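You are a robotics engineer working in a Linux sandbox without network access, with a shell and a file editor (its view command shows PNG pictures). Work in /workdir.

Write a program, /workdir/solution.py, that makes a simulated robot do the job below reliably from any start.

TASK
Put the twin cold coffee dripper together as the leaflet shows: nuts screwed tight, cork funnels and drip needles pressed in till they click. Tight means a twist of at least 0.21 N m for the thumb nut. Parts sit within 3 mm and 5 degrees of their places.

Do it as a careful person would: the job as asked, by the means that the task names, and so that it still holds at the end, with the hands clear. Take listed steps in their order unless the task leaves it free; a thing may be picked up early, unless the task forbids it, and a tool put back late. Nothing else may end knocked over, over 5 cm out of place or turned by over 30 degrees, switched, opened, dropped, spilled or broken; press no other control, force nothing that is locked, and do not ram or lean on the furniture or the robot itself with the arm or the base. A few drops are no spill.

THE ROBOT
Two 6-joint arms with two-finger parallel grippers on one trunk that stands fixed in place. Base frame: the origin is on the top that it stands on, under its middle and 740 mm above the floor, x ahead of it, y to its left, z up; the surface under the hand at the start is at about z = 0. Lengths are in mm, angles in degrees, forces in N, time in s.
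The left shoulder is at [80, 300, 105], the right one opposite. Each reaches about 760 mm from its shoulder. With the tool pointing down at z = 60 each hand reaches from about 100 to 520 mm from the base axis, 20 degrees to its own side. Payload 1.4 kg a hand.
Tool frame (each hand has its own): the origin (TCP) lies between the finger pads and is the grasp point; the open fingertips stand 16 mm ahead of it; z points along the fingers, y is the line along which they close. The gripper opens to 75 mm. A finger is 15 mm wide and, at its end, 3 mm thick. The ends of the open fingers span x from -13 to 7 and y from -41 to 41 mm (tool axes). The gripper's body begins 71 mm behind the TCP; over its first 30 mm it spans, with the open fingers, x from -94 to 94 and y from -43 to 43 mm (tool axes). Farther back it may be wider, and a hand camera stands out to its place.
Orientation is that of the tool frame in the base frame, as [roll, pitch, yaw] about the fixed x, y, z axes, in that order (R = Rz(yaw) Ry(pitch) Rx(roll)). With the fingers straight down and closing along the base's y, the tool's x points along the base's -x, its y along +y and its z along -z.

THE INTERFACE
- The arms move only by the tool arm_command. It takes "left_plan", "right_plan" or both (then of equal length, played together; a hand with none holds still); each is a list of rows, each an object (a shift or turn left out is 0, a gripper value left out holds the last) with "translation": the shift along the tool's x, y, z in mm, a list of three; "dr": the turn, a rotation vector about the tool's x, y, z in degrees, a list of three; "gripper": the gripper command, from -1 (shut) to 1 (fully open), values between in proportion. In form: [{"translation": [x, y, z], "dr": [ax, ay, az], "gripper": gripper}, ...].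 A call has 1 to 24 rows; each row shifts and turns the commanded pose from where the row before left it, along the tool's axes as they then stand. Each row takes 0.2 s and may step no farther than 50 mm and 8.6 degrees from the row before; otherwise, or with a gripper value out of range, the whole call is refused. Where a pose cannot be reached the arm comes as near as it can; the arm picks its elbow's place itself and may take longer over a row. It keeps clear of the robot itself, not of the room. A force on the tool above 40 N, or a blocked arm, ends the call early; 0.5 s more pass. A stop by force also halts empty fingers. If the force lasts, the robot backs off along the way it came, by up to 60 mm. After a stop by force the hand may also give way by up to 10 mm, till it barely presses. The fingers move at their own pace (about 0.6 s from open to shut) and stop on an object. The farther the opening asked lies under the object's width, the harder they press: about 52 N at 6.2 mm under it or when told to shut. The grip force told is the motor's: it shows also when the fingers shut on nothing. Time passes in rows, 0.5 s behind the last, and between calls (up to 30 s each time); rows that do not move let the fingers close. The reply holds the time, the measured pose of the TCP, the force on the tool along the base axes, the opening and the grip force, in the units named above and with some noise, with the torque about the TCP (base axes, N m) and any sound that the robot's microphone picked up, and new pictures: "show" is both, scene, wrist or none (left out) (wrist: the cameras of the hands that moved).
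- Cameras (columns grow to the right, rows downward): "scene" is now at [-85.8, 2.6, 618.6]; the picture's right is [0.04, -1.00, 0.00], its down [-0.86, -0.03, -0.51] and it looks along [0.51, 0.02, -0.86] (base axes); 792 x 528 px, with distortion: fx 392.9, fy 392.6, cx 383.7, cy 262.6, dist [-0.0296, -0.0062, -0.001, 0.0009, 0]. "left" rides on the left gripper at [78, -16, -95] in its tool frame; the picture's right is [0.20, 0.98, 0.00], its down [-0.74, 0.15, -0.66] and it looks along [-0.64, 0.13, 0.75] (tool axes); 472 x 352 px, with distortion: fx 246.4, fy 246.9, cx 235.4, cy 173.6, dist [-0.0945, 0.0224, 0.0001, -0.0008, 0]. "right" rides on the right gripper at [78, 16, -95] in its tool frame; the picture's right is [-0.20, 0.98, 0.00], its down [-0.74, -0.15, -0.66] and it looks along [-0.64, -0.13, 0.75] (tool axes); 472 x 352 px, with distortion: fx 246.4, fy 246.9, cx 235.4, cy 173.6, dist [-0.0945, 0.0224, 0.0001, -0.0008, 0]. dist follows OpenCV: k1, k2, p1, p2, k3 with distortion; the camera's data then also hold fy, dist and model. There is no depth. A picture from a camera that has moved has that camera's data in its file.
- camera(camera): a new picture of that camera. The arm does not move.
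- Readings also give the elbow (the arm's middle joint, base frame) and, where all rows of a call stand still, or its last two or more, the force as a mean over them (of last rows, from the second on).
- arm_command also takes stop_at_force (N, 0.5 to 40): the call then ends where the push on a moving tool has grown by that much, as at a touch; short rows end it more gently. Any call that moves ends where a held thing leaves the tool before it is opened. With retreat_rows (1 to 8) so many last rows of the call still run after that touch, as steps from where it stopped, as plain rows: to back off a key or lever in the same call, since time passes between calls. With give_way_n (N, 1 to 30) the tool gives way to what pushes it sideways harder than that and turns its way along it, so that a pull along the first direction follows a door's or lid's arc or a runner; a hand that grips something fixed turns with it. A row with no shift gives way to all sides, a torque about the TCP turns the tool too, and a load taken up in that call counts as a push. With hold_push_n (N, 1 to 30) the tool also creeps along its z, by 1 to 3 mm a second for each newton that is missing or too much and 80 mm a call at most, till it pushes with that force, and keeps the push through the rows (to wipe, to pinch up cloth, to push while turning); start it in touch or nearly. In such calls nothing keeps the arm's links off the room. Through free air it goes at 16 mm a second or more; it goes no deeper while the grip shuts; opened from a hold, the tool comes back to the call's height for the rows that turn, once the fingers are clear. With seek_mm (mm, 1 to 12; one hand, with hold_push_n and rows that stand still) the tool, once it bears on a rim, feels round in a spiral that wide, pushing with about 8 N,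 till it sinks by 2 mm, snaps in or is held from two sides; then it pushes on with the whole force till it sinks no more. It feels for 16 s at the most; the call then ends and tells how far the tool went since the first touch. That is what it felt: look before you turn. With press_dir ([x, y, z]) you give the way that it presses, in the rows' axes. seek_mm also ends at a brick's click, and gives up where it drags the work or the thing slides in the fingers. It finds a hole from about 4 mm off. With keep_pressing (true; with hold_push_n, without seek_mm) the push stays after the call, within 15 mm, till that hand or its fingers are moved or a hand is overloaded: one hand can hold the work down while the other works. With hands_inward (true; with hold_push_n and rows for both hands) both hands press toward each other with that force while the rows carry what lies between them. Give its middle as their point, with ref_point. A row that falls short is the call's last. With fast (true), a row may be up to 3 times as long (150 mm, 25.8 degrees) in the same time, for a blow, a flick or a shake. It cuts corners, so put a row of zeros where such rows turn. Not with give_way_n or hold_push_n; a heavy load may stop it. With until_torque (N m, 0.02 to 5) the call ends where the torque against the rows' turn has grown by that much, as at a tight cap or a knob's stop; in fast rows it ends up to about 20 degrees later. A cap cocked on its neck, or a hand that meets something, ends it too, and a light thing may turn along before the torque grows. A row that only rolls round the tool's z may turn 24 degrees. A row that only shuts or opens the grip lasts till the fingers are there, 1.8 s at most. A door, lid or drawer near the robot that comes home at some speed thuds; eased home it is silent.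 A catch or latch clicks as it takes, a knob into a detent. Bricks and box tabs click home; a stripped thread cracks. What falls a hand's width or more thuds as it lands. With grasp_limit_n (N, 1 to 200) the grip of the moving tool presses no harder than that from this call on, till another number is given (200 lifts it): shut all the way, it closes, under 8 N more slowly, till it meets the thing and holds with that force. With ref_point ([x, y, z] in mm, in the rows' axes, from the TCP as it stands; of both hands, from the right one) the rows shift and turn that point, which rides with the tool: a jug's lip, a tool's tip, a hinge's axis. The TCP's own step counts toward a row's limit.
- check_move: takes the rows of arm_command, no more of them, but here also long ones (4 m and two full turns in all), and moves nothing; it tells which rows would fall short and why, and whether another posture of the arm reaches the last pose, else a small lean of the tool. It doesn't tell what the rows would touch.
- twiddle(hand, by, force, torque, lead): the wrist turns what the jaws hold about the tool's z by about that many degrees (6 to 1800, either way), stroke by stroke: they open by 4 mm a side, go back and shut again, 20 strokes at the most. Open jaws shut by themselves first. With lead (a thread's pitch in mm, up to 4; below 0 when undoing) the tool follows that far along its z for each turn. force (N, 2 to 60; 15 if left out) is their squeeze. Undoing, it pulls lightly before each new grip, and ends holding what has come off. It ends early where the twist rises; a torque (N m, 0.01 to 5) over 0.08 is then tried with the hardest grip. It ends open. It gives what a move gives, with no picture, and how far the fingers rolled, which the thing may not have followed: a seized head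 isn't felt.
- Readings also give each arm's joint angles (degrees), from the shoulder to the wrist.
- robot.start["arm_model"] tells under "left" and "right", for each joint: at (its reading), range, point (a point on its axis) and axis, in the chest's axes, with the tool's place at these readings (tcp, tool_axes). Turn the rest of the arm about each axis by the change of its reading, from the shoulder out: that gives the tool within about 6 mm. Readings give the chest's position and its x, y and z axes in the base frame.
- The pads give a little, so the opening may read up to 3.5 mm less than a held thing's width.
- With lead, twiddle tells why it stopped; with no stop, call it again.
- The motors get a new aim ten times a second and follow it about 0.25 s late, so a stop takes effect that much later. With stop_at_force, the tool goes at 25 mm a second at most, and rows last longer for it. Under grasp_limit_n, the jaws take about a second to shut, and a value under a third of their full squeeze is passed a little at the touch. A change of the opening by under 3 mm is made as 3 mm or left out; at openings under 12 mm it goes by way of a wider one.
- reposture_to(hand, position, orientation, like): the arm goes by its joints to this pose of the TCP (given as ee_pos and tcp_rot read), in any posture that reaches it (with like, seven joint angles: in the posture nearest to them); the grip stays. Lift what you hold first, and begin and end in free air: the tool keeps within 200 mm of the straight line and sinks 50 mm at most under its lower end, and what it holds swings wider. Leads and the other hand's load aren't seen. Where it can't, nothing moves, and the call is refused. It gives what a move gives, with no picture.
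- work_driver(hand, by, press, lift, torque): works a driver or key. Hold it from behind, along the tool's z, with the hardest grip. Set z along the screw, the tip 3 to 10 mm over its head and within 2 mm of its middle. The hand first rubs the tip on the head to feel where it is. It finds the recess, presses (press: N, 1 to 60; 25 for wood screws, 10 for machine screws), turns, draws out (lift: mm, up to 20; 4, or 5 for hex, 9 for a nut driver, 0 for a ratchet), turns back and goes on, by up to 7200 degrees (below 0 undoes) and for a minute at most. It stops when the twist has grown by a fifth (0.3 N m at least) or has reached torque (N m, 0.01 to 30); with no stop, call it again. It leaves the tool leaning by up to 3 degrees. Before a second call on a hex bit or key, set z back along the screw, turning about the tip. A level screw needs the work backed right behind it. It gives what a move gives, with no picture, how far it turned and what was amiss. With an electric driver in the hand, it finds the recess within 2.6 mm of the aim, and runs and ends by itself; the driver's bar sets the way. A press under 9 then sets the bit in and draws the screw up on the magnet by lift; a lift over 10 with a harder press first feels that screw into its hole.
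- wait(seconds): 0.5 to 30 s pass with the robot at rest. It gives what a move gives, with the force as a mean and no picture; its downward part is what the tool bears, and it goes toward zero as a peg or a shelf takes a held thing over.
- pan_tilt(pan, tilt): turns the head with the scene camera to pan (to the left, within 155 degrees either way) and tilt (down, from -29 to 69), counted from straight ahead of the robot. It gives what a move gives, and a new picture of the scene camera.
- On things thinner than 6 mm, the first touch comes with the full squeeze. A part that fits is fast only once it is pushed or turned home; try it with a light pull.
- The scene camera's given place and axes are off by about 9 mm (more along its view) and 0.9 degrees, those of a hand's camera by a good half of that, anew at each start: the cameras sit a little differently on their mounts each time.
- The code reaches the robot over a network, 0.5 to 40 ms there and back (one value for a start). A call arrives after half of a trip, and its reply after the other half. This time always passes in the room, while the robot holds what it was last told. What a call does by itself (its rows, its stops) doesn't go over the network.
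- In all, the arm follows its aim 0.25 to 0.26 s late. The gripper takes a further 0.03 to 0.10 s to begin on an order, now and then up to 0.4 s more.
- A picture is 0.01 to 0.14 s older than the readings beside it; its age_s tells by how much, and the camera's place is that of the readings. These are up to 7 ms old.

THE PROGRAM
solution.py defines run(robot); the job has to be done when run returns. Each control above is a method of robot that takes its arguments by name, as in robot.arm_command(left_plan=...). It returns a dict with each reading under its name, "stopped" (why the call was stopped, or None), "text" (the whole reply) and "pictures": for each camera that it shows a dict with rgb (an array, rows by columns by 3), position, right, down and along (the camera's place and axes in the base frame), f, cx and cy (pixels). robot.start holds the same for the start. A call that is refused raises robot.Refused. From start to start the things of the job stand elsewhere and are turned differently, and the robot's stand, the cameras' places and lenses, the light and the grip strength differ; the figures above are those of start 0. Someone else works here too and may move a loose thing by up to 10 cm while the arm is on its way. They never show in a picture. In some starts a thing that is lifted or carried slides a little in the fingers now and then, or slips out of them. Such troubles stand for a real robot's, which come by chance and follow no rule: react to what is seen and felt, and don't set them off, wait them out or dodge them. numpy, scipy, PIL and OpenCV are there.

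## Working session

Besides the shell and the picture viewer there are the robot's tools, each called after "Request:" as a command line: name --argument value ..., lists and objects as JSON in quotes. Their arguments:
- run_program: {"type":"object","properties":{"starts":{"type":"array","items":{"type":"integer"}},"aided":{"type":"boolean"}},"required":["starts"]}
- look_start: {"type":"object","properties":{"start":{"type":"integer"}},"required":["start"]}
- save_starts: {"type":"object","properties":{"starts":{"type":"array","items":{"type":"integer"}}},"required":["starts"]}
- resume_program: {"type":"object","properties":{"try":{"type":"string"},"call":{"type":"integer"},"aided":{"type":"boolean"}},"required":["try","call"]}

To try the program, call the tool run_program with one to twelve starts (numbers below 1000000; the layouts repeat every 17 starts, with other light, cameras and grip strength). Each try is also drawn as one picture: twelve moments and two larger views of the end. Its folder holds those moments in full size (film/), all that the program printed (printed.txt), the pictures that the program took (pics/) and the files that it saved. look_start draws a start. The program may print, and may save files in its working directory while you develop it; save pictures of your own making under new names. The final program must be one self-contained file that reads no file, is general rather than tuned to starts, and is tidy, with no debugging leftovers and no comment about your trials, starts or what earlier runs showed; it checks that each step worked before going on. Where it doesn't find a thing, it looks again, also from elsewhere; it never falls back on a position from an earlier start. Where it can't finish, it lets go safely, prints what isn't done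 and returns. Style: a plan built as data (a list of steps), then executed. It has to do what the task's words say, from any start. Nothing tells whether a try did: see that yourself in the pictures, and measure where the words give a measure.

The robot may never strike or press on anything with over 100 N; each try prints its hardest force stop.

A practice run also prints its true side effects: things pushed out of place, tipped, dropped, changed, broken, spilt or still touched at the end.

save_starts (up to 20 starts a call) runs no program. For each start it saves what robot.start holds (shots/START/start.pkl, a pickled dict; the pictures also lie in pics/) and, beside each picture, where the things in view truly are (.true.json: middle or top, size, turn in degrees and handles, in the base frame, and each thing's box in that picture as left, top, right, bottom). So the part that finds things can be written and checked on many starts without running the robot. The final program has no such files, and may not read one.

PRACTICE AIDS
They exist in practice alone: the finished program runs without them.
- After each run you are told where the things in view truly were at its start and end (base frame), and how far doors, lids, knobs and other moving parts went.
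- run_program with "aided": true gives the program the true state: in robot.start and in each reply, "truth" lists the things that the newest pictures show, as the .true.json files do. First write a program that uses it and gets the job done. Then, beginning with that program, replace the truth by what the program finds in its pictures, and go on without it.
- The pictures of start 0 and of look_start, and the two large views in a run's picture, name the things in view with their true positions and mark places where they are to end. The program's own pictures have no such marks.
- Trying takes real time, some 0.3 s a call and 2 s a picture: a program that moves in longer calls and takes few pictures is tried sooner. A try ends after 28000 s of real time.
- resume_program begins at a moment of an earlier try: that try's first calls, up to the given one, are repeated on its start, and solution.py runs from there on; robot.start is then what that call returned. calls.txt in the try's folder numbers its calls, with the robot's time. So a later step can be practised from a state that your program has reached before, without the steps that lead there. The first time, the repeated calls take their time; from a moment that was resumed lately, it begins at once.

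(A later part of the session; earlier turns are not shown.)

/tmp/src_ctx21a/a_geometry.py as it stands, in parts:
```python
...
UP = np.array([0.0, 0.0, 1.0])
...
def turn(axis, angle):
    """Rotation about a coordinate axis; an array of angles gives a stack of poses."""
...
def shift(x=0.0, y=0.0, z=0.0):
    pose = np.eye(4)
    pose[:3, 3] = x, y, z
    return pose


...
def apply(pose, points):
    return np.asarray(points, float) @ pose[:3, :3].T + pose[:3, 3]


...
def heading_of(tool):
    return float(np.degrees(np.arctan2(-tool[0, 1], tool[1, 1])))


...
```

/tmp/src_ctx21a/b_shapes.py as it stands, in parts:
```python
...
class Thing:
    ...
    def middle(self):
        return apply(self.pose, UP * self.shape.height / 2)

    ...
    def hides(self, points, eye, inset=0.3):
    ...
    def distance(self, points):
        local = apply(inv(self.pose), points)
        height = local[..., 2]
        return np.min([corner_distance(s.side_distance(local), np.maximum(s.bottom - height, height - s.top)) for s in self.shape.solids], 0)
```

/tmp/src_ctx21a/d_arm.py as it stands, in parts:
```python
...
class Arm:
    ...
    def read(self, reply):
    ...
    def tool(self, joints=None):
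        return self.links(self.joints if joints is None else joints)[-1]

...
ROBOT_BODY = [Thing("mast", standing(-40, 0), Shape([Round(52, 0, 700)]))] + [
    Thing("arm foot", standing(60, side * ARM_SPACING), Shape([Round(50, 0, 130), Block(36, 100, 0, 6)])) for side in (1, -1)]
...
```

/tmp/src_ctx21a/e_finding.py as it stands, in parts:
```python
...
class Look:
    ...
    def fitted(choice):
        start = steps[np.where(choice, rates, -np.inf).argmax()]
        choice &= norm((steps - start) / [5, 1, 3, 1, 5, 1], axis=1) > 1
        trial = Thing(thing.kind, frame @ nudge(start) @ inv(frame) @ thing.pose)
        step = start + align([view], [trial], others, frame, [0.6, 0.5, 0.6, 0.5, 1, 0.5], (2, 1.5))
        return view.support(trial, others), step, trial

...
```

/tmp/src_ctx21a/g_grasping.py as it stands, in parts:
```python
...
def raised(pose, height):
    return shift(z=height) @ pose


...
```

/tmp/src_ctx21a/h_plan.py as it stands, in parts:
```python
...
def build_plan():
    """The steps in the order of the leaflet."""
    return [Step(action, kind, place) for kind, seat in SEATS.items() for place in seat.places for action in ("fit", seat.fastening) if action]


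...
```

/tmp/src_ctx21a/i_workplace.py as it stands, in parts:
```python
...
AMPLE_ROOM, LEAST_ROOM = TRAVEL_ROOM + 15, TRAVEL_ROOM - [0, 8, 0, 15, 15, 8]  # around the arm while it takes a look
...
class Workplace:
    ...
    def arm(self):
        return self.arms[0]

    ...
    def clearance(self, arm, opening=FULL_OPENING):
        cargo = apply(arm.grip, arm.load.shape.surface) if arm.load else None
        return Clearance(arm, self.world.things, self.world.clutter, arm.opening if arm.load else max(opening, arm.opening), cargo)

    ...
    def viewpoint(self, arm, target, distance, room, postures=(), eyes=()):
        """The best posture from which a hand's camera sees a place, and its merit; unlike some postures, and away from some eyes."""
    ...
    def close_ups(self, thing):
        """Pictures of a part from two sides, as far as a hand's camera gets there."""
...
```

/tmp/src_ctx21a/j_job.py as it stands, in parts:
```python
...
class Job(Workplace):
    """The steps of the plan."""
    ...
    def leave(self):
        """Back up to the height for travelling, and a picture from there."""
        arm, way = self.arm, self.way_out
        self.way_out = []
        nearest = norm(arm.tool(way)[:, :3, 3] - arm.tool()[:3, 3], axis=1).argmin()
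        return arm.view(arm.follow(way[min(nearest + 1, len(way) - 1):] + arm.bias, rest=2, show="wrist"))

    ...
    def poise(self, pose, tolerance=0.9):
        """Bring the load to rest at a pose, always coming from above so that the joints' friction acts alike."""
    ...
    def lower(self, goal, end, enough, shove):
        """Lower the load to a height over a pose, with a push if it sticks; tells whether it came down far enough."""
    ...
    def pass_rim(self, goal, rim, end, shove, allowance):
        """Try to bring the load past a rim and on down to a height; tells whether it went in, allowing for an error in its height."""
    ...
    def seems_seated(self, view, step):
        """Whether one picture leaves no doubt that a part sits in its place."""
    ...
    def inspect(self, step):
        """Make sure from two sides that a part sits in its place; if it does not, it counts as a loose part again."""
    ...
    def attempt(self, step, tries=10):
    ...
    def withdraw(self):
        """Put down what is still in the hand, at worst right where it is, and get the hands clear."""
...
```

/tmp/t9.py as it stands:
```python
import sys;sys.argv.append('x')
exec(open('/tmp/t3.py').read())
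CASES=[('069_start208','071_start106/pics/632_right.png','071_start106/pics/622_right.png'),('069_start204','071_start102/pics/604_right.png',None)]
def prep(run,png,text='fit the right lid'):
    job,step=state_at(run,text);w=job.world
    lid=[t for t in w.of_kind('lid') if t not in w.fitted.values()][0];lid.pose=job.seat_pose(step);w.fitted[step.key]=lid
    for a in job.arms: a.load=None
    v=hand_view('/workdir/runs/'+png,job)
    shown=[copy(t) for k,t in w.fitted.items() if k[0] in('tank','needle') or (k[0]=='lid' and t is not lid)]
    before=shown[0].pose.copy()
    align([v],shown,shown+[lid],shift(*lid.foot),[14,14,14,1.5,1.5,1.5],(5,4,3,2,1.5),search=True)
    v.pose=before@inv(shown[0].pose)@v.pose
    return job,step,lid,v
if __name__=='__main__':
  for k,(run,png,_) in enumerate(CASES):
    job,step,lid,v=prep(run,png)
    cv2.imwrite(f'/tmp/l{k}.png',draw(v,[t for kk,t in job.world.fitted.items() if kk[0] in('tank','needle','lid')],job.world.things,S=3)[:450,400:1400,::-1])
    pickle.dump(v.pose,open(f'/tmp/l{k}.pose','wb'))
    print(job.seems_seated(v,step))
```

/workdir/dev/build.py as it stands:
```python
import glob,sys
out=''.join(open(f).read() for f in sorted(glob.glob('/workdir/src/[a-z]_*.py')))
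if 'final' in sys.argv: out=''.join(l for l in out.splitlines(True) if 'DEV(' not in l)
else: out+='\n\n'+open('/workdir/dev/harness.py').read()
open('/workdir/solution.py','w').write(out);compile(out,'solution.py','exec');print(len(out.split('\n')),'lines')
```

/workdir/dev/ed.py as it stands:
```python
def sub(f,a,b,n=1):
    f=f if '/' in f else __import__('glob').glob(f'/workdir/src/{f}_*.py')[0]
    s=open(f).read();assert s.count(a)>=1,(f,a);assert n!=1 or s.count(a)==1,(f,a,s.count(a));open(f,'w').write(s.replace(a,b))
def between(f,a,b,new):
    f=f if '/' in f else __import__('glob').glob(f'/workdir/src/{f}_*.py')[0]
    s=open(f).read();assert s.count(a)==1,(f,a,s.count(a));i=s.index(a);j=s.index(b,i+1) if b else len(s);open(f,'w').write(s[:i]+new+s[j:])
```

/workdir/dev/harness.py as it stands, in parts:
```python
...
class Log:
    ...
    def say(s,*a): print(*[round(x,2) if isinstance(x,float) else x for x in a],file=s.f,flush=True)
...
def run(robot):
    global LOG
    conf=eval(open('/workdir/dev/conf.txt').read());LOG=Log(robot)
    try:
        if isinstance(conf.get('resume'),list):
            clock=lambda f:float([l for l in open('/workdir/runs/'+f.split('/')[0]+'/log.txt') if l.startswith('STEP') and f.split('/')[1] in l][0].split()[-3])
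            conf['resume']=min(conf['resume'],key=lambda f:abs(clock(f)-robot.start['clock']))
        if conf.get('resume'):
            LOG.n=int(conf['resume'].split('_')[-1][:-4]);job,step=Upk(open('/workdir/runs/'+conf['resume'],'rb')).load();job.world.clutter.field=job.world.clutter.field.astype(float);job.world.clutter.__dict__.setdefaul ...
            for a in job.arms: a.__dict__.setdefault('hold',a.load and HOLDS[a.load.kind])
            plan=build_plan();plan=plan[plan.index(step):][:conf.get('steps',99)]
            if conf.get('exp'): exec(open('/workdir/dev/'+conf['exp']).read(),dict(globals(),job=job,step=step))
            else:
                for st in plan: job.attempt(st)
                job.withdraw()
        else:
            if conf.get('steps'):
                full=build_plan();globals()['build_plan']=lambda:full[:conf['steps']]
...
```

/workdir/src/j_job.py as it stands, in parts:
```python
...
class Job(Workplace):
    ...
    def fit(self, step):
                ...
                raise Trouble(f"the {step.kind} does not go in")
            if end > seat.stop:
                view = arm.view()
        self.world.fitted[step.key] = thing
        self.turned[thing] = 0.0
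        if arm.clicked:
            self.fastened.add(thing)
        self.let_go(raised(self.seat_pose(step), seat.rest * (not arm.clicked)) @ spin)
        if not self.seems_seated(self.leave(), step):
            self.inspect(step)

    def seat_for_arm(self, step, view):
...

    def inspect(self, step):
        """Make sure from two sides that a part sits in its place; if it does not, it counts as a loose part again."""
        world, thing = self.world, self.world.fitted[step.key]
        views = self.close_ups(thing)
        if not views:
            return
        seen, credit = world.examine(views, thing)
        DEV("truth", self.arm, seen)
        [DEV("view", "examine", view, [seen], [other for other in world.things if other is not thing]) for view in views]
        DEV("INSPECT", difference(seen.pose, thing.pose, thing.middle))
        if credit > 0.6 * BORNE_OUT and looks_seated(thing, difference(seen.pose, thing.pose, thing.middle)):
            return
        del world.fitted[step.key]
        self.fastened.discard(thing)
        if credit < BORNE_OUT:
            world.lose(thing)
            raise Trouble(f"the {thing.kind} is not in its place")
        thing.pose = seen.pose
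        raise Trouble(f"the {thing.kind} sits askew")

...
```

View /tmp/m1.png

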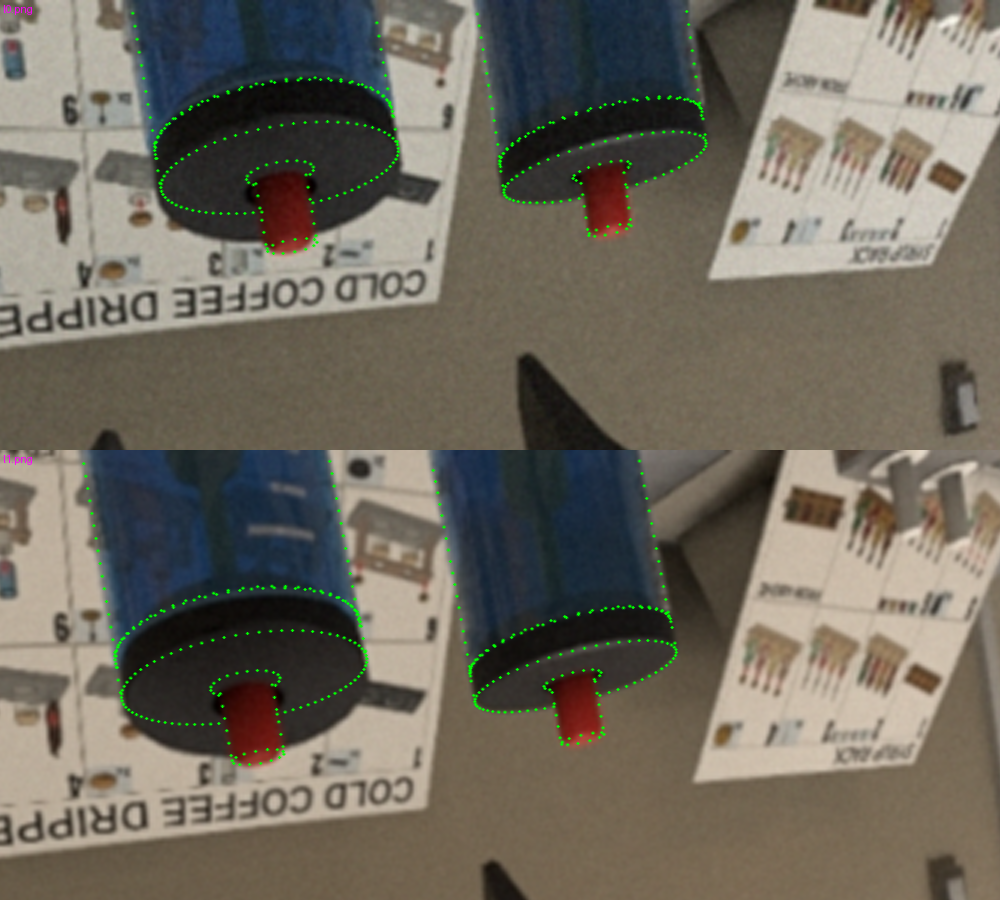

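```bash
cd /workdir && sed -n 1,84p src/i*.py; cat dev/lib.py | head -30; grep -n "def viewpoint" -B3 -A50 src/*.py | cut -d- -f3- | cut -c1-200 | head -90; grep -n "def park" -A14 src/i*.py; grep -n "def fit_freely" -A16 src/e*.py;  grep -n "def overall_credit" -A12 src/*.py; cat src/z*.py
```

```text
# ---------------------------------------------------------------------------
# Getting about, and looking around
# ---------------------------------------------------------------------------
CAMERA_DOUBT = [2, 2, 2, 0.3, 0.3, 0.3]  # how far off a calibrated camera may still be
MOST_ACROSS = 60.0  # degrees by which an arm swings towards the mast for a look
AMPLE_ROOM, LEAST_ROOM = TRAVEL_ROOM + 15, TRAVEL_ROOM - [0, 8, 0, 15, 15, 8]  # around the arm while it takes a look
FAIR_SIGHT = -30.0  # the merit of a viewpoint that is near and steep enough
BORNE_OUT = 0.85  # the share of its usual credit that an examined part needs


class Workplace:
    """The robot at its table. One arm works at a time; the other is parked behind its shoulder."""

    def __init__(self, robot):
        self.robot, self.world = robot, World()
        self.arms = [Arm(robot, name) for name in SIDES]
        self.head = Head(robot, self.arms)
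        self.way_out = []  # postures that lead back from where the hand is going

    @property
    def arm(self):
        return self.arms[0]

    def use(self, arm):
        if arm is not self.arm:
            self.park()
            self.arms.reverse()

    def park(self):
        self.go(PARKED[self.arm.side], rest=0)

    def clearance(self, arm, opening=FULL_OPENING):
        cargo = apply(arm.grip, arm.load.shape.surface) if arm.load else None
        return Clearance(arm, self.world.things, self.world.clutter, arm.opening if arm.load else max(opening, arm.opening), cargo)

    def go(self, posture, opening=None, **options):
        """Take the arm to a posture by a free way, halting briefly at each corner."""
        arm = self.arm
        route = find_route(arm.aim, within_range(posture), self.clearance(arm, opening or 0))
        DEV("route", len(route), posture)
        back = [*route[::-1], arm.aim]
        self.way_out = np.vstack([np.linspace(a, b, int(travel(a, b) / 35) + 2) for a, b in zip(back, back[1:])])
        arm.bias = np.zeros(6)
        reply = arm.follow(np.repeat(route, 2, 0)[:-1], opening, **options)
        self.way_out = []
        return reply

    def go_and_look(self, posture, opening=None):
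        return self.arm.view(self.go(posture, opening, rest=2, show="wrist"))

    def viewpoint(self, arm, target, distance, room, postures=(), eyes=()):
        """The best posture from which a hand's camera sees a place, and its merit; unlike some postures, and away from some eyes."""
        grids = np.meshgrid(np.arange(0, 360, 20.0), [20.0, 35.0, 50.0, 65.0, 80.0], np.arange(0, 360, 30.0), [0.0, 50.0, 100.0, 170.0])
        azimuth, elevation, roll, further = (grid.ravel() for grid in grids)
        cameras = shift(*target) @ turn(Z, azimuth) @ turn(Y, 90 + elevation)
        sights = cameras[:, :3, 2].copy()
        cameras[:, :3, 3] -= (distance + further)[:, None] * sights
        cameras = cameras @ turn(Z, roll) @ turn(X, -15)
        joints = arm.joints_for(cameras @ inv(arm.mount))
        merits = 0.5 * elevation - 0.03 * travel(joints, arm.aim) - 0.4 * further
        if len(postures):
            merits += 0.6 * np.min([np.minimum(norm((joints - other)[:, 3:], axis=1), 70) for other in postures], 0)
        if len(eyes):
            merits += 70 * np.min([np.minimum(norm(sights - (target - eye) / norm(target - eye), axis=1), 0.8) for eye in eyes], 0)
        usable = np.flatnonzero((arm.margin(joints) > 4) & (arm.side * joints[:, 0] > -MOST_ACROSS) & (elevation > 30 - 0.1 * target[2]))
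        clearance, screens = self.clearance(arm), [thing for thing in self.world.things + ROBOT_BODY if thing.distance(target) > 0]
        for k in usable[np.argsort(-merits[usable])]:
            if (clearance(joints[k]) > room).all() and not any(thing.hides(target[None], cameras[k, :3, 3])[0] for thing in screens):
                return merits[k], joints[k]
        return -np.inf, None

    def look_at(self, target, distance, earlier=()):
        """A picture of a place by the hand that is better placed for it, from another side than earlier ones; None where there is none."""
        options = []
        for room in AMPLE_ROOM, LEAST_ROOM:
            if not any(merit > FAIR_SIGHT for merit, _, _ in options):
                options += [(*self.viewpoint(arm, target, distance, room, eyes=[view.eye for view in earlier]), arm) for arm in self.arms]
        _, posture, arm = max(options, key=lambda option: option[0] + 12 * (option[2] is self.arm))
        if posture is not None:
            self.use(arm)
            return self.go_and_look(posture, FULL_OPENING)

import glob,pickle,sys,time,json,os
def DEV(*a): pass
for _f in sorted(glob.glob('/workdir/src/[a-y]_*.py')): exec(compile(open(_f).read(),_f,'exec'))
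np.set_printoptions(precision=2,suppress=True,linewidth=200)
NAMES={'coffee flask':'flask','cork funnel':'cork','dripper leg':'leg','dripper shelf':'shelf','thumb nut':'nut','grounds cup':'cup','mesh filter':'filter','water tank':'tank','drip needle':'needle','tank lid':'lid'}
class Fake:
    def __init__(s,start): s.start=start
def draw(view,things,others=None,S=2,col=(0,255,0),img=None):
    if img is None: img=cv2.resize(view.rgb,None,fx=S,fy=S,interpolation=cv2.INTER_CUBIC)
    for t in things:
        P,_=view.visible_edges(t,things if others is None else others)
        for u in view.project(P): cv2.circle(img,tuple(np.round(((u+.5)*S-.5)*8).astype(int)),7,col,-1,cv2.LINE_AA,3)
    return img
def save(f,img): cv2.imwrite(f,np.ascontiguousarray(img[...,::-1]))
def grid(ims,cols):
    h=max(i.shape[0] for i in ims);w=max(i.shape[1] for i in ims);M=np.zeros((h*((len(ims)+cols-1)//cols),w*cols,3),np.uint8)
    for k,i in enumerate(ims): M[k//cols*h:k//cols*h+i.shape[0],k%cols*w:k%cols*w+i.shape[1]]=i
    return M
    def go_and_look(self, posture, opening=None):
        return self.arm.view(self.go(posture, opening, rest=2, show="wrist"))

src/i_workplace.py:53:    def viewpoint(self, arm, target, distance, room, postures=(), eyes=()):
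        """The best posture from which a hand's camera sees a place, and its merit; unlike some postures, and away from some eyes."""
        grids = np.meshgrid(np.arange(0, 360, 20.0), [20.0, 35.0, 50.0, 65.0, 80.0], np.arange(0, 360, 30.0), [0.0, 50.0, 100.0, 170.0])
        azimuth, elevation, roll, further = (grid.ravel() for grid in grids)
        cameras = shift(*target) @ turn(Z, azimuth) @ turn(Y, 90 + elevation)
        sights = cameras[:, :3, 2].copy()
        cameras[:, :3, 3] -= (distance + further)[:, None] * sights
        cameras = cameras @ turn(Z, roll) @ turn(X, -15)
        joints = arm.joints_for(cameras @ inv(arm.mount))
        merits = 0.5 * elevation - 0.03 * travel(joints, arm.aim) - 0.4 * further
        if len(postures):
            merits += 0.6 * np.min([np.minimum(norm((joints - other)[:, 3:], axis=1), 70) for other in postures], 0)
        if len(eyes):
            merits += 70 * np.min([np.minimum(norm(sights - (target - eye) / norm(target - eye), axis=1), 0.8) for eye in eyes], 0)
        usable = np.flatnonzero((arm.margin(joints) > 4) & (arm.side * joints[:, 0] > -MOST_ACROSS) & (elevation > 30 - 0.1 * target[2]))
        clearance, screens = self.clearance(arm), [thing for thing in self.world.things + ROBOT_BODY if thing.distance(target) > 0]
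        for k in usable[np.argsort(-merits[usable])]:
            if (clearance(joints[k]) > room).all() and not any(thing.hides(target[None], cameras[k, :3, 3])[0] for thing in screens):
                return merits[k], joints[k]
        return -np.inf, None

    def look_at(self, target, distance, earlier=()):
        """A picture of a place by the hand that is better placed for it, from another side than earlier ones; None where there is none."""
        options = []
        for room in AMPLE_ROOM, LEAST_ROOM:
            if not any(merit > FAIR_SIGHT for merit, _, _ in options):
                options += [(*self.viewpoint(arm, target, distance, room, eyes=[view.eye for view in earlier]), arm) for arm in self.arms]
        _, posture, arm = max(options, key=lambda option: option[0] + 12 * (option[2] is self.arm))
        if posture is not None:
            self.use(arm)
            return self.go_and_look(posture, FULL_OPENING)

    def close_ups(self, thing):
        """Pictures of a part from two sides, as far as a hand's camera gets there."""
        others, views = [other for other in self.world.things if other is not thing], []
        top = np.r_[thing.middle[:2], apply(thing.pose, thing.shape.surface)[:, 2].max() - 2]
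        for _ in range(2):
            view = self.look_at(top, 150 + 0.6 * thing.shape.extent, views)
            if view:
                locate_camera(view, others, top, CAMERA_DOUBT)
                views.append(view)
        return views

    def survey(self):
        """Find out where things are, and where the hands and cameras truly are."""
        world = self.world
        for arm in self.arms:
            mounted = arm.find_camera_mount(self.robot.start)
            arm.resync()
            arm.follow([np.r_[arm.aim[0], TRAVEL_POSTURE[1:]], np.r_[90 * arm.side, TRAVEL_POSTURE[1:]], PARKED[arm.side]], FULL_OPENING)
            if not mounted:
31:    def park(self):
32-        self.go(PARKED[self.arm.side], rest=0)
33-
34-    def clearance(self, arm, opening=FULL_OPENING):
35-        cargo = apply(arm.grip, arm.load.shape.surface) if arm.load else None
36-        return Clearance(arm, self.world.things, self.world.clutter, arm.opening if arm.load else max(opening, arm.opening), cargo)
37-
38-    def go(self, posture, opening=None, **options):
39-        """Take the arm to a posture by a free way, halting briefly at each corner."""
40-        arm = self.arm
41-        route = find_route(arm.aim, within_range(posture), self.clearance(arm, opening or 0))
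42-        DEV("route", len(route), posture)
43-        back = [*route[::-1], arm.aim]
44-        self.way_out = np.vstack([np.linspace(a, b, int(travel(a, b) / 35) + 2) for a, b in zip(back, back[1:])])
45-        arm.bias = np.zeros(6)
223:def fit_freely(views, thing, others):
224-    """A copy of a thing in the pose that fits some pictures best: tilted as it is thought to be, unless it clearly is not."""
225-    views, frame, trials = [view.suited_to(thing.kind) for view in views], shift(*thing.middle), []
226-    for yaw in (0,) if thing.upright else (0, 180):  # a lying thing may be the other way round
227-        for spread, trust in ([4, 4, 1.5, 0, 0, 4 * thing.directed], 1.08), ([4, 4, 4, 4, 4, 4], 1), ([7, 7, 8, 12, 12, 6], 1):
228-            trial = thing.close_up(frame @ turn(Z, yaw) @ inv(frame) @ thing.pose)
229-            align(views, [trial], others, frame, np.minimum(spread, 700 / thing.shape.extent), (4, 3, 2, 1.5), search=True)
230-            support = sum(view.support(trial, others) for view in views)
231-            tint = sum(closed_end(view, trial) for view in views if thing.shape.clear and not thing.upright)
232-            outline = sum(overlap(view, trial, others) for view in views if thing.kind == "nut" and not thing.upright)
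233-            trials.append((trust * (support + 60) + 40 * tint + 300 * outline, trial))
234-            DEV("free", yaw, trial.middle, tilt_of(trial.pose), support, tint, outline)
235-    return Thing(thing.kind, max(trials, key=lambda trial: trial[0])[1].pose)
236-
237-
238-def correct_way_up(views, thing, others):
239-    """Take a thing that stands on one end to stand on the other, if some pictures clearly speak for that; tells whether they do."""
src/e_finding.py:253:def overall_credit(views, thing, others):
src/e_finding.py-254-    credits = [credit_for(view.suited_to(thing.kind), likeness(view.colours(others), thing.kind), thing, opaque(others)) for view in views]
src/e_finding.py-255-    return np.mean([credit for credit in credits if credit is not None] or [0.0])
src/e_finding.py-256-
src/e_finding.py-257-
src/e_finding.py-258-def find_slide(view, thing, pads, others):
src/e_finding.py-259-    """A copy of a held thing where it would be had it slid down or swung between the pads, and what speaks for that."""
src/e_finding.py-260-    view, axis, across = view.suited_to(thing.kind), thing.pose[:3, 2], pads[:3, 1]
src/e_finding.py-261-    frame = shift(*pads[:3, 3])
src/e_finding.py-262-    frame[:3, :3] = Rotation.from_matrix(np.c_[np.cross(across, axis), across, axis]).as_matrix()
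src/e_finding.py-263-    reach = min(34, thing.shape.height + 6 - (pads[:3, 3] - thing.foot) @ axis)
src/e_finding.py-264-    steps = np.array([(aside, 0, -down, 0, swing, 0) for aside in (-2, 0, 2) for down in np.arange(-4, max(reach, 4)) for swing in range(-14, 15, 2)])
src/e_finding.py-265-    rates = view.rate(*thing.edges(view.eye, np.clip(thing.shape.extent / 50, 1.2, 3)), frame, steps, 1.0)


def run(robot):
    job, plan = Job(robot), build_plan()
    try:
        job.survey()
        while plan:
            job.attempt(plan[0])
            plan.pop(0)
    except Exception as trouble:
        print(f"Stopped, because {trouble}. Not done: {', '.join(map(str, plan))}.")
    if job.world.clutter:
        job.withdraw()
```

```bash
cd /workdir && export OMP_NUM_THREADS=1 OPENBLAS_NUM_THREADS=1; cat > /tmp/t10.py <<'E'
__name__='x'
exec(open('/tmp/t9.py').read())
def DEV(tag,*a):
    if tag in('VERIFY','locate'): print(tag,*a)
for k,(run,png,_) in enumerate(CASES):
    job,step,lid,v=prep(run,png)
    job.seems_seated(v,step)
    for key,th in job.world.fitted.items():
        top=np.r_[th.middle[:2], apply(th.pose, th.shape.surface)[:, 2].max() - 2]
        if key[0] in('lid','needle','tank'):
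            print(key,[(a.name,round(float(job.viewpoint(a,top,150+0.6*th.shape.extent,r)[0]),1)) for r in (AMPLE_ROOM,LEAST_ROOM) for a in job.arms])
E
time python3 /tmp/t10.py; grep -n "def hides" -A16 src/b*.py; grep -n "def distance" -A6 src/b*.py
```

```text
locate [0.19 0.   0.04 0.08 0.07 0.  ] 0.31333333333333335 {}
VERIFY fit the right lid [-1.95 -0.93  5.02  3.92 -8.85  0.  ] 0.3339066356553965 0.8253318787447378
('tank', 50.0) [('right', -inf), ('left', -inf), ('right', -inf), ('left', -inf)]
('tank', -50.0) [('right', -inf), ('left', -inf), ('right', -inf), ('left', -inf)]
('needle', 50.0) [('right', 18.2), ('left', -5.2), ('right', 18.2), ('left', -5.2)]
('needle', -50.0) [('right', 18.4), ('left', -17.9), ('right', 18.4), ('left', -17.0)]
('lid', 50.0) [('right', -inf), ('left', -inf), ('right', -inf), ('left', -inf)]
('lid', -50.0) [('right', -inf), ('left', -inf), ('right', -inf), ('left', -inf)]
locate [ 1.21  0.66 -0.74  0.09  0.    0.  ] 0.26 {('shelf', 0.0): array([1.34, 0.71])}
VERIFY fit the right lid [  0.8    0.26   4.55   4.71 -10.3    0.  ] 0.3181881017686518 0.7642193908212194
('tank', 50.0) [('left', -inf), ('right', -inf), ('left', -inf), ('right', -inf)]
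('tank', -50.0) [('left', -inf), ('right', -inf), ('left', -inf), ('right', -inf)]
('needle', 50.0) [('left', 19.0), ('right', -5.3), ('left', 19.0), ('right', -5.3)]
('needle', -50.0) [('left', 18.6), ('right', -3.8), ('left', 18.6), ('right', -3.8)]
('lid', 50.0) [('left', -inf), ('right', -inf), ('left', -inf), ('right', -inf)]
('lid', -50.0) [('left', -inf), ('right', -inf), ('left', -inf), ('right', -inf)]
163:    def hides(self, points, eye, inset=0.3):
164-        start = apply(inv(self.pose), points)
165-        way = apply(inv(self.pose), eye) - start
166-        way[np.abs(way) < 1e-9] = 1e-9
167-        hidden = np.zeros(len(points), bool)
168-        for solid in self.shape.solids:
169-            a, b = (solid.bottom + inset - start[:, 2]) / way[:, 2], (solid.top - inset - start[:, 2]) / way[:, 2]
170-            enter, leave = solid.crossing(start, way, inset)
171-            hidden |= np.maximum(np.maximum(np.minimum(a, b), enter), 0) < np.minimum(np.minimum(np.maximum(a, b), leave), 1)
172-        return hidden
173-
174-    def near(self, points, reach):
175-        return np.abs(points - self.foot).max(-1) < self.shape.extent + reach
176-
177-    def distance(self, points):
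178-        local = apply(inv(self.pose), points)
179-        height = local[..., 2]
177:    def distance(self, points):
178-        local = apply(inv(self.pose), points)
179-        height = local[..., 2]
180-        return np.min([corner_distance(s.side_distance(local), np.maximum(s.bottom - height, height - s.top)) for s in self.shape.solids], 0)
real	0m17.739s
user	0m17.622s
sys	0m0.113s
```

```bash
cd /workdir && export OMP_NUM_THREADS=1 OPENBLAS_NUM_THREADS=1; sed -n 1,82p src/b*.py; sed -n 75,175p src/g*.py; grep -h "^STEP fit the .* lid" runs/069_start208/log.txt runs/070_start213/log.txt runs/069_start204/log.txt; sed -n 356,385p src/f*.py; grep -n "def pinpoint" -A22 src/e*.py; grep -n "def upright" -B1 -A3 src/b*.py
```

```text
# ---------------------------------------------------------------------------
# The shapes of the kit, each in its own frame with z = 0 at its foot
# ---------------------------------------------------------------------------
@dataclass(frozen=True)
class Round:
    """An upright cylinder or tube; a ring where bottom and top are equal."""
    radius: float
    bottom: float
    top: float
    bore: float = 0.0
    y: float = 0.0

    def lines(self, eye, spacing):
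        thin = self.bore and self.radius - self.bore < spacing  # the rim shows as one edge
        lines = []
        for radius, z in {(self.radius, self.bottom), (0 if thin else self.radius, self.top), (self.bore, self.top)}:
            if radius:
                a = np.linspace(0, 2 * np.pi, max(10, int(2 * np.pi * radius / spacing)), endpoint=False)
                lines.append(np.c_[radius * np.cos(a), self.y + radius * np.sin(a), 0 * a + z, -np.sin(a), np.cos(a), 0 * a])
        towards = np.arctan2(eye[1] - self.y, eye[0])
        half = np.arccos(min(1.0, self.radius / max(1e-6, np.hypot(eye[0], eye[1] - self.y))))
        for a in (towards - half, towards + half):
            x, y = self.radius * np.cos(a), self.y + self.radius * np.sin(a)
            lines.append(segment((x, y, self.bottom), (x, y, self.top), spacing))
        return lines

    def crossing(self, start, way, inset):
        """Where along start + t * way a ray is within the outline seen from above."""
        flat = start[:, :2] - [0, self.y]
        a, b = (way[:, :2] ** 2).sum(1), (flat * way[:, :2]).sum(1)
        root = np.sqrt(np.maximum(b * b - a * ((flat ** 2).sum(1) - (self.radius - inset) ** 2), 0))
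        return (-b - root) / a, (-b + root) / a

    def side_distance(self, points):
        radial = np.hypot(points[..., 0], points[..., 1] - self.y)
        return np.maximum(radial - self.radius, self.bore - radial) if self.bore else radial - self.radius


@dataclass(frozen=True)
class Block:
    """A box given by its half lengths; a rectangle where bottom and top are equal."""
    half_x: float
    half_y: float
    bottom: float
    top: float
    y: float = 0.0

    def lines(self, eye, spacing):
        corners = [(i * self.half_x, self.y + j * self.half_y) for i, j in ((1, 1), (-1, 1), (-1, -1), (1, -1))]
        lines = []
        for a, b in zip(corners, corners[1:] + corners[:1]):
            lines += [segment((*a, z), (*b, z), spacing) for z in {self.bottom, self.top}]
            lines.append(segment((*a, self.bottom), (*a, self.top), spacing))
        return lines

    def crossing(self, start, way, inset):
        flat, half = start[:, :2] - [0, self.y], np.array([self.half_x, self.half_y]) - inset
        a, b = (-half - flat) / way[:, :2], (half - flat) / way[:, :2]
        return np.minimum(a, b).max(1), np.maximum(a, b).min(1)

    def side_distance(self, points):
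        return corner_distance(np.abs(points[..., 0]) - self.half_x, np.abs(points[..., 1] - self.y) - self.half_y)


def segment(start, end, spacing):
    """Points along a straight edge, each followed by the edge's direction."""
    start, way = np.asarray(start, float), np.subtract(end, start)
    count = int(norm(way) / spacing)
    points = start + way * ((np.arange(count) + 0.5) / max(count, 1))[:, None]
    return np.c_[points, np.tile(way / max(norm(way), 1e-9), (count, 1))]


def corner_distance(a, b):
    return np.hypot(np.maximum(a, 0), np.maximum(b, 0)) + np.minimum(np.maximum(a, b), 0)


def both(shape):
    return [shape, replace(shape, y=-shape.y)]


    kind: str
    hold: Hold
    pose: np.ndarray
    lift: float  # how far the way up from there is straight
    obstacles: list
    clutter: Clutter
    close: list = ()  # things that the fingers are meant to come close to, the part itself first
    mates: list = None  # things that the part may touch as it is put there; None where it is only taken
    force: float = 0.0  # with which it is pressed home
    choices: dict = field(default_factory=dict, init=False)  # by arm and lean

    def way_up(self, arm, grasps):
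        """Postures that lead up from here: straight up by the lift, then back along the fingers to a height for travelling."""
        hold = self.hold
        heights = np.linspace(0, self.lift, int(self.lift / 9) + 2)
        straight = [arm.eased(raised(self.pose @ grasps, height), hold.cant * (height > 0), hold.pads) for height in heights]
        hanging = max(((hold.height * UP - SHAPES[self.kind].surface) @ self.pose[Z, :3]).max(), 30 * (tilt_of(self.pose) > LYING))
        end = np.full(grasps.shape[:-2] + (6,), np.nan)
        for extra in (0, 10, -10, 20, -20, 30):
            high = arm.leaning_out(straight[-1], extra, hold.pads)
            back = np.maximum(TRAVEL_ROOM[LOAD_HEIGHT] + hanging - high[..., 2, 3], 25) / np.maximum(-high[..., 2, 2], 0.5)
            high[..., :3, 3] -= back[..., None] * high[..., :3, 2]
            joints = arm.joints_for(high)
            end = np.where((np.isnan(end[..., 0]) & (arm.margin(joints) > 3))[..., None], joints, end)
        postures = arm.joints_for(np.array(straight))
        return np.stack([*postures, *np.linspace(postures[-1], end, SLANT_STEPS + 1)[1:]], -2)

    def merits(self, arm, grasps):
        """How good each of some grasps, which differ by a turn about the part's axis, is; far below zero where it will not do."""
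        ways = self.way_up(arm, grasps)
        pressing = ways[:, 0] + self.force * arm.give(ways[:, 0], self.hold.pads)
        margin = np.minimum(arm.margin(ways).min(1), joint_margin(pressing))
        uneven = np.abs((self.pose @ grasps)[:, Z, Y])  # one finger is lower than the other
        merits, usable = np.full(len(ways), -999.0), (margin > 2) & (uneven < 0.55)
        if usable.any():
            cargo = None if self.mates is None else apply(inv(grasps[0]), SHAPES[self.kind].surface)
            samples = ways[usable][:, [0, *range(-SLANT_STEPS - 1, 0)]]
            clearance = Clearance(arm, self.obstacles, self.clutter, self.hold.opening, cargo, self.close, self.mates or ())
            things, body, room, height, _, shunned = clearance(samples).min(1).T
            gap, body = np.minimum(things, height + CLOSE_BONUS), np.minimum(body, shunned)
            awkward = np.abs(samples[:, 0, 4:]) @ [0.04, 0.03] + 25 * uneven[usable]
            for posture in arm.shunned:
                awkward += 0.25 * np.maximum(80 - travel(ways[usable], posture).min(1), 0)
            if self.force:
                awkward += 14 * np.maximum(arm.softness(samples[:, 0], self.hold.pads) - 4.5, 0)
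            merits[usable] = (np.minimum(margin[usable], 8) + np.minimum(gap, 14) + 0.5 * np.minimum(body - 20, 0) + 2 * np.minimum(body - 1, 0)
                              + 0.3 * np.minimum(room, 25) + 0.8 * np.minimum(room, 0) - awkward - 500 * ((gap < 4) | (body < -10) | (room < -50)))
        return merits

    def best(self, arm, grasp):
        """The best way for an arm to turn a grasp about the part's axis: its merit, and the turned grasp."""
        grasps = turn(Z, np.array(self.hold.turns, float)) @ grasp
        merits = self.merits(arm, grasps)
        return merits.max(), grasps[merits.argmax()]

    def choice(self, arm, lean):
        if (arm, lean) not in self.choices:
            self.choices[arm, lean] = self.best(arm, self.hold.grasp(lean))
        return self.choices[arm, lean]

    def as_source(self):
        return replace(self, hold=hold_for(self.kind, self.pose), mates=None)


@dataclass(frozen=True)
class Carry:
    """One way to take a part so that it can be brought to another berth."""
    merit: float
    source: Berth = None
    target: Berth = None
    arm: Arm = None
    grasp: np.ndarray = None


SLANT_STEPS = 5
FULL_MERIT, NO_MERIT = 29.5, -100.0  # of a berth that leaves nothing to be desired, and of one that will not do
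GOOD_MERIT, DETOUR = 10.0, 15.0  # the merit of a carry that needs no stop on the way, and what such a stop costs
MOST_TURN = 115.0  # by which one carry can right a part


def best_carry(sources, target, arms, staging=False):
    """The best way to bring one of the parts to the target, preferring the first arm; it has no arm where there is none."""
    leans = staging_leans(sources[0].pose, target.pose) if staging else target.hold.leans
    options = sorted(((0.4 if staging else 1.4) * number + 3 * rank, rank, lean) for rank in range(len(arms)) for number, lean in enumerate(leans))
    best = Carry(NO_MERIT)
    for cost, rank, lean in options:
        for source in sources if 2 * FULL_MERIT - cost > best.merit + 2 else ():
            merit, grasp = source.choice(arms[rank], lean)
            if merit + FULL_MERIT - cost > best.merit + 2:
                merit += target.choice(arms[rank], lean)[0] - cost
                best = max(best, Carry(merit, source, target, arms[rank], grasp), key=lambda carry: carry.merit)
    return best
STEP fit the left lid state_541.pkl sim 1200.0 real 1870
STEP fit the left lid state_552.pkl sim 1221.3 real 1898
STEP fit the right lid state_582.pkl sim 1300.7 real 2017
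STEP fit the left lid state_605.pkl sim 1437.3 real 2390
STEP fit the right lid state_624.pkl sim 1475.3 real 2468
STEP fit the left lid state_620.pkl sim 1395.1 real 2063
STEP fit the right lid state_641.pkl sim 1439.1 real 2127
STEP fit the right lid state_654.pkl sim 1472.5 real 2173
    def review(self, view, things):
        """Bring the places of things up to date with a view, and lose those that are gone; tells whether all were as known."""
        colours, as_known = view.colours(self.things), True
        for thing in things:
            others = [other for other in self.things if other is not thing]
            if view.unhidden(apply(thing.pose, LOOKS[thing.kind].probes), others).mean() < 0.7:
                continue
            suited, tint = view.suited_to(thing.kind), likeness(colours, thing.kind)
            fits = [(refit(suited, tint, trial, others, spread), trial) for trial, spread in ((copy(thing), 4), (copy(thing), 5))]  # near, and far
            credit, trial = max(fits, key=lambda fit: fit[0] or 0.0)
            DEV("review", thing.kind, thing.foot, trial.foot - thing.foot, credit)
            if credit is not None and credit > 0.6 * sure(thing.kind):
                as_known &= norm(trial.foot - thing.foot) < 8
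                thing.pose = trial.pose
            elif credit is not None and credit < 0.4 * sure(thing.kind):
                as_known = False
                self.lose(thing, fallen=self.astray(thing))
        return as_known

    def next_look(self, views, tried):
        """Where to look for missing things: at the best hint, or where the views show least of the table."""
        kinds = self.missing(SEATS)
        for _, thing, _ in sorted(self.hints, key=lambda hint: -hint[0]):
            if thing.kind in kinds and vacant(thing.foot[None], self.things, 12)[0] and all(norm(place - thing.foot) > 40 for place in tried):
                return thing.foot
        places = np.array([(x, y, 10) for x in range(-30, 740, 20) for y in range(-780, 781, 20)], float)
        places = places[self.near_base(places, 420) & vacant(places, self.things + ROBOT_BODY, 20)]
        looks = sum(view.unhidden(places, self.things) * min(1, 450 / norm(view.eye - places, axis=1).min()) for view in views)
        looks = looks + sum(norm(places - place, axis=1) < 70 for place in tried)
        need = np.exp(-3.0 * looks) * np.where((self.clutter.distance(places) > -25) & self.open_at(places), 1, 0.01)
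145:def pinpoint(views, thing, others):
146-    """The pose of a thing in terms of the arm that took some pictures of it, whose idea of the table's level may be off."""
147-    seen = thing.close_up()
148-    align([view.suited_to(thing.kind) for view in views], [seen], [other for other in others if other is not thing],
149-          shift(*thing.middle), [3, 3, 1.2, 0, 0, 2 * thing.directed], (4, 3, 2, 1.5), search=thing.shape.clear)
150-    DEV("pinpoint", seen.foot - thing.foot)
151-    return seen.pose
152-
153-
154-# ---------------------------------------------------------------------------
155-# Things that have fallen, or have slid between the fingers
156-# ---------------------------------------------------------------------------
157-FALLEN_TILTS = {"flask": (90, 180), "cork": (85, 180), "leg": (90,), "nut": (90, 180), "cup": (90, 56, 180), "filter": (107,),
158-                "tank": (90, 180), "needle": (91.5,), "lid": (85, 180)}
159-TIPPING_TILTS = {"cork": (85,), "lid": (85,), "nut": (28, 104)}  # let go like this, they tip over towards standing
160-LYING = 45.0  # the least tilt of a part that lies
161-
162-
163-def righting_tilts(kind):
164-    """The tilts at which a fallen part may be left on its way to standing, the nearest to that first."""
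165-    fallen = FALLEN_TILTS.get(kind, ())
166-    tilts = TIPPING_TILTS.get(kind, fallen[:1]) + (180,) * (180 in fallen)
167-    return tilts if min(tilts, default=LYING) < LYING else (0, *tilts)
134-    @property
135:    def upright(self):
136-        return tilt_of(self.pose) < 30
137-
138-    @property
```

```bash
cd /workdir && export OMP_NUM_THREADS=1 OPENBLAS_NUM_THREADS=1; python3 - <<'E'
exec(open('/workdir/dev/ed.py').read())
sub('i','''        clearance, screens = self.clearance(arm), [thing for thing in self.world.things + ROBOT_BODY if thing.distance(target) > 0]
''','''        clearance = self.clearance(arm)
        screens = [thing for thing in self.world.things + ROBOT_BODY if not thing.hides(target[None], target + UP)[0]]  # but those around it
''')
sub('j','''        if not self.seems_seated(self.leave(), step):
            self.inspect(step)
''','''        view = self.leave()
        if not self.seems_seated(view, step):
            self.inspect(step, [view])
''')
sub('j','''    def inspect(self, step):
''','''    def inspect(self, step, fallback=()):
''')
sub('j','''        views = self.close_ups(thing)
        if not views:
            return
        seen, credit = world.examine''','''        views = self.close_ups(thing) or fallback
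        if not views:
            return
        seen, credit = world.examine''')
h=open('dev/harness.py').read()
h=h.replace("job.world.hints=[]\n","job.world.hints=[];[job.world.__dict__.setdefault(k,v) for k,v in dict(searched=True,changes=None,given_up=[],fallen_kinds=set()).items()]\n")
open('dev/harness.py','w').write(h)
E
cat > dev/exp_lid.py <<'E'
conf=eval(open('/workdir/dev/conf.txt').read())
plan=build_plan();plan=plan[plan.index(step):]
for st,(ahead,aside) in zip(plan,conf['offs']):
    def bad(goal,rim,end,shove,allowance,ahead=ahead,aside=aside):
        if rim>10: return Job.pass_rim(job,goal,rim,end,shove,allowance)
        del job.pass_rim
        goal=shift(*apply(turn(Z,heading_of(job.arm.tool())),np.array([ahead,aside,0])))@goal
        job.poise(raised(goal,rim+5));job.lower(goal,7,9,0);LOG.say('NOTE misplaced')
        return True
    job.pass_rim=bad
    job.attempt(st)
job.withdraw()
E
echo "{'resume':['069_start208/state_552.pkl','070_start213/state_605.pkl'],'exp':'exp_lid.py','offs':[(2.2,0),(2.2,0)]}" > dev/conf.txt; python3 dev/build.py; python3 /tmp/t10.py; python3 - <<'E'
import glob,re,numpy as np
from collections import Counter
c=Counter();n=Counter()
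for f in sorted(glob.glob('/workdir/runs/*/log.txt')):
    if int(f.split('/')[3][:3])<54: continue
    for l in open(f):
        if l.startswith('VERIFY'):
            k=l[:l.index('[')].split()[-1];off=np.array([float(x) for x in l[l.index('[')+1:l.index(']')].split()]);m,r=map(float,l[l.index(']')+1:].split())
            n[k]+=1
            ok=m>0.29 and (r<1.15*m+0.03 or (np.hypot(*off[:2])<5 and off[2]<3.5 and np.hypot(*off[3:5])<3.5))
            if not ok: c[k]+=1; print(f[14:-8],l.strip()) if k in('cup','tank','filter') else 0
print(n,c)
E
```

```text
2865 lines
locate [0.19 0.   0.04 0.08 0.07 0.  ] 0.31333333333333335 {}
VERIFY fit the right lid [-1.95 -0.93  5.02  3.92 -8.85  0.  ] 0.3339066356553826 0.8253318787447225
('tank', 50.0) [('right', 17.3), ('left', -5.3), ('right', 22.1), ('left', -5.3)]
('tank', -50.0) [('right', 19.9), ('left', -28.7), ('right', 19.9), ('left', -9.0)]
('needle', 50.0) [('right', 18.2), ('left', -5.2), ('right', 18.2), ('left', -5.2)]
('needle', -50.0) [('right', 18.4), ('left', -17.9), ('right', 18.4), ('left', -17.0)]
('lid', 50.0) [('right', -2.2), ('left', -25.0), ('right', 25.8), ('left', -5.9)]
('lid', -50.0) [('right', -4.9), ('left', -38.0), ('right', 24.6), ('left', -35.1)]
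locate [ 1.21  0.66 -0.74  0.09  0.    0.  ] 0.26 {('shelf', 0.0): array([1.34, 0.71])}
VERIFY fit the right lid [  0.8    0.26   4.55   4.71 -10.3    0.  ] 0.31818810176855383 0.764219390821227
('tank', 50.0) [('left', 21.6), ('right', -5.5), ('left', 21.6), ('right', -5.5)]
('tank', -50.0) [('left', 23.4), ('right', -4.1), ('left', 23.4), ('right', -4.1)]
('needle', 50.0) [('left', 19.0), ('right', -5.3), ('left', 19.0), ('right', -5.3)]
('needle', -50.0) [('left', 18.6), ('right', -3.8), ('left', 18.6), ('right', -3.8)]
('lid', 50.0) [('left', -1.3), ('right', -25.2), ('left', 25.3), ('right', -8.9)]
('lid', -50.0) [('left', -0.7), ('right', -1.6), ('left', 12.2), ('right', -1.6)]
054_start53 VERIFY fit the left tank [ -6.36 -10.5   -8.61   0.16  -0.53  -0.  ] 0.45 0.64
065_start77 VERIFY fit the right tank [  1.45  -8.61  -3.01 -10.65  -1.21  -0.  ] 0.03 0.08
Counter({'flask': 122, 'cork': 117, 'leg': 116, 'nut': 114, 'cup': 100, 'filter': 96, 'tank': 95, 'needle': 94, 'lid': 93, 'shelf': 58}) Counter({'flask': 15, 'needle': 8, 'tank': 2, 'cork': 1, 'nut': 1})
```

Request:
resume_program --try "069_start208" --call 552 --aided true

```text
start 208: the program ran to its end; ended at 1241 s after 18 calls; force stops 0; side effects: none; picture: runs/072_start208/film.png
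truly, at the start (base frame, mm): dripper shelf middle [245.0, -80.0, 17.0], turned -90.0 degrees; dripper leg middle [490.0, -30.0, 76.0], turned -90.0 degrees; coffee flask middle [274.0, 268.0, 36.0], turned 177.0 degrees; grounds cup middle [497.0, 208.0, 34.0], turned -56.0 degrees; mesh filter middle [482.0, 76.0, 30.0], turned -47.0 degrees; water tank middle [660.0, 225.0, 48.0], turned 151.0 degrees; tank lid middle [389.0, 198.0, 8.0], turned 87.0 degrees; dripper leg middle [490.0, -130.0, 76.0], turned -90.0 degrees; coffee flask middle [167.0, -215.0, 36.0], turned 7.0 degrees; grounds cup middle [380.0, -333.0, 34.0], turned -174.0 degrees; mesh filter middle [668.0, -372.0, 30.0], turned 4.0 degrees; water tank middle [479.0, -393.0, 48.0], turned 137.0 degrees; tank lid middle [482.0, -277.0, 8.0], turned 91.0 degrees; cork funnel middle [147.0, 57.0, 8.0], turned -114.0 degrees; thumb nut middle [148.0, 136.0, 8.0], turned -143.0 degrees; drip needle middle [230.0, -267.0, 52.0], turned 90.0 degrees
truly, at the end (base frame, mm): dripper shelf middle [371.0, -80.0, 131.0], turned -90.0 degrees; dripper leg middle [370.0, -195.0, 80.0], turned -91.0 degrees; coffee flask middle [371.0, -130.0, 55.0], turned 154.0 degrees; grounds cup middle [372.0, -130.0, 152.0], turned -148.0 degrees; mesh filter middle [371.0, -32.0, 170.0], turned -77.0 degrees; water tank middle [372.0, -130.0, 226.0], turned 89.0 degrees; tank lid middle [389.0, 198.0, 8.0], turned 87.0 degrees; dripper leg middle [370.0, 35.0, 80.0], turned -91.0 degrees; coffee flask middle [371.0, -31.0, 55.0], turned 27.0 degrees; grounds cup middle [371.0, -30.0, 152.0], turned -125.0 degrees; water tank middle [372.0, -30.0, 226.0], turned -144.0 degrees; tank lid middle [374.0, -293.0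, 8.0], turned 88.0 degrees; cork funnel middle [371.0, -31.0, 92.0], turned -97.0 degrees; thumb nut middle [370.0, 35.0, 144.0], turned -177.0 degrees; drip needle middle [372.0, -30.0, 256.0], turned 110.0 degrees; cork funnel middle [371.0, -130.0, 92.0], turned -153.0 degrees
CRASH );Pk(open(f,'wb')).dump((job,step));c.field=c.field.astype(float)
                                                                                             ~~~~~~~~~~~~~~~~~~~~~^^^^^^^^^^^^
_pickle.PicklingError: Can't pickle <function bad at 0x7f8c248ff100>: import of module '<run_path>' failed
```

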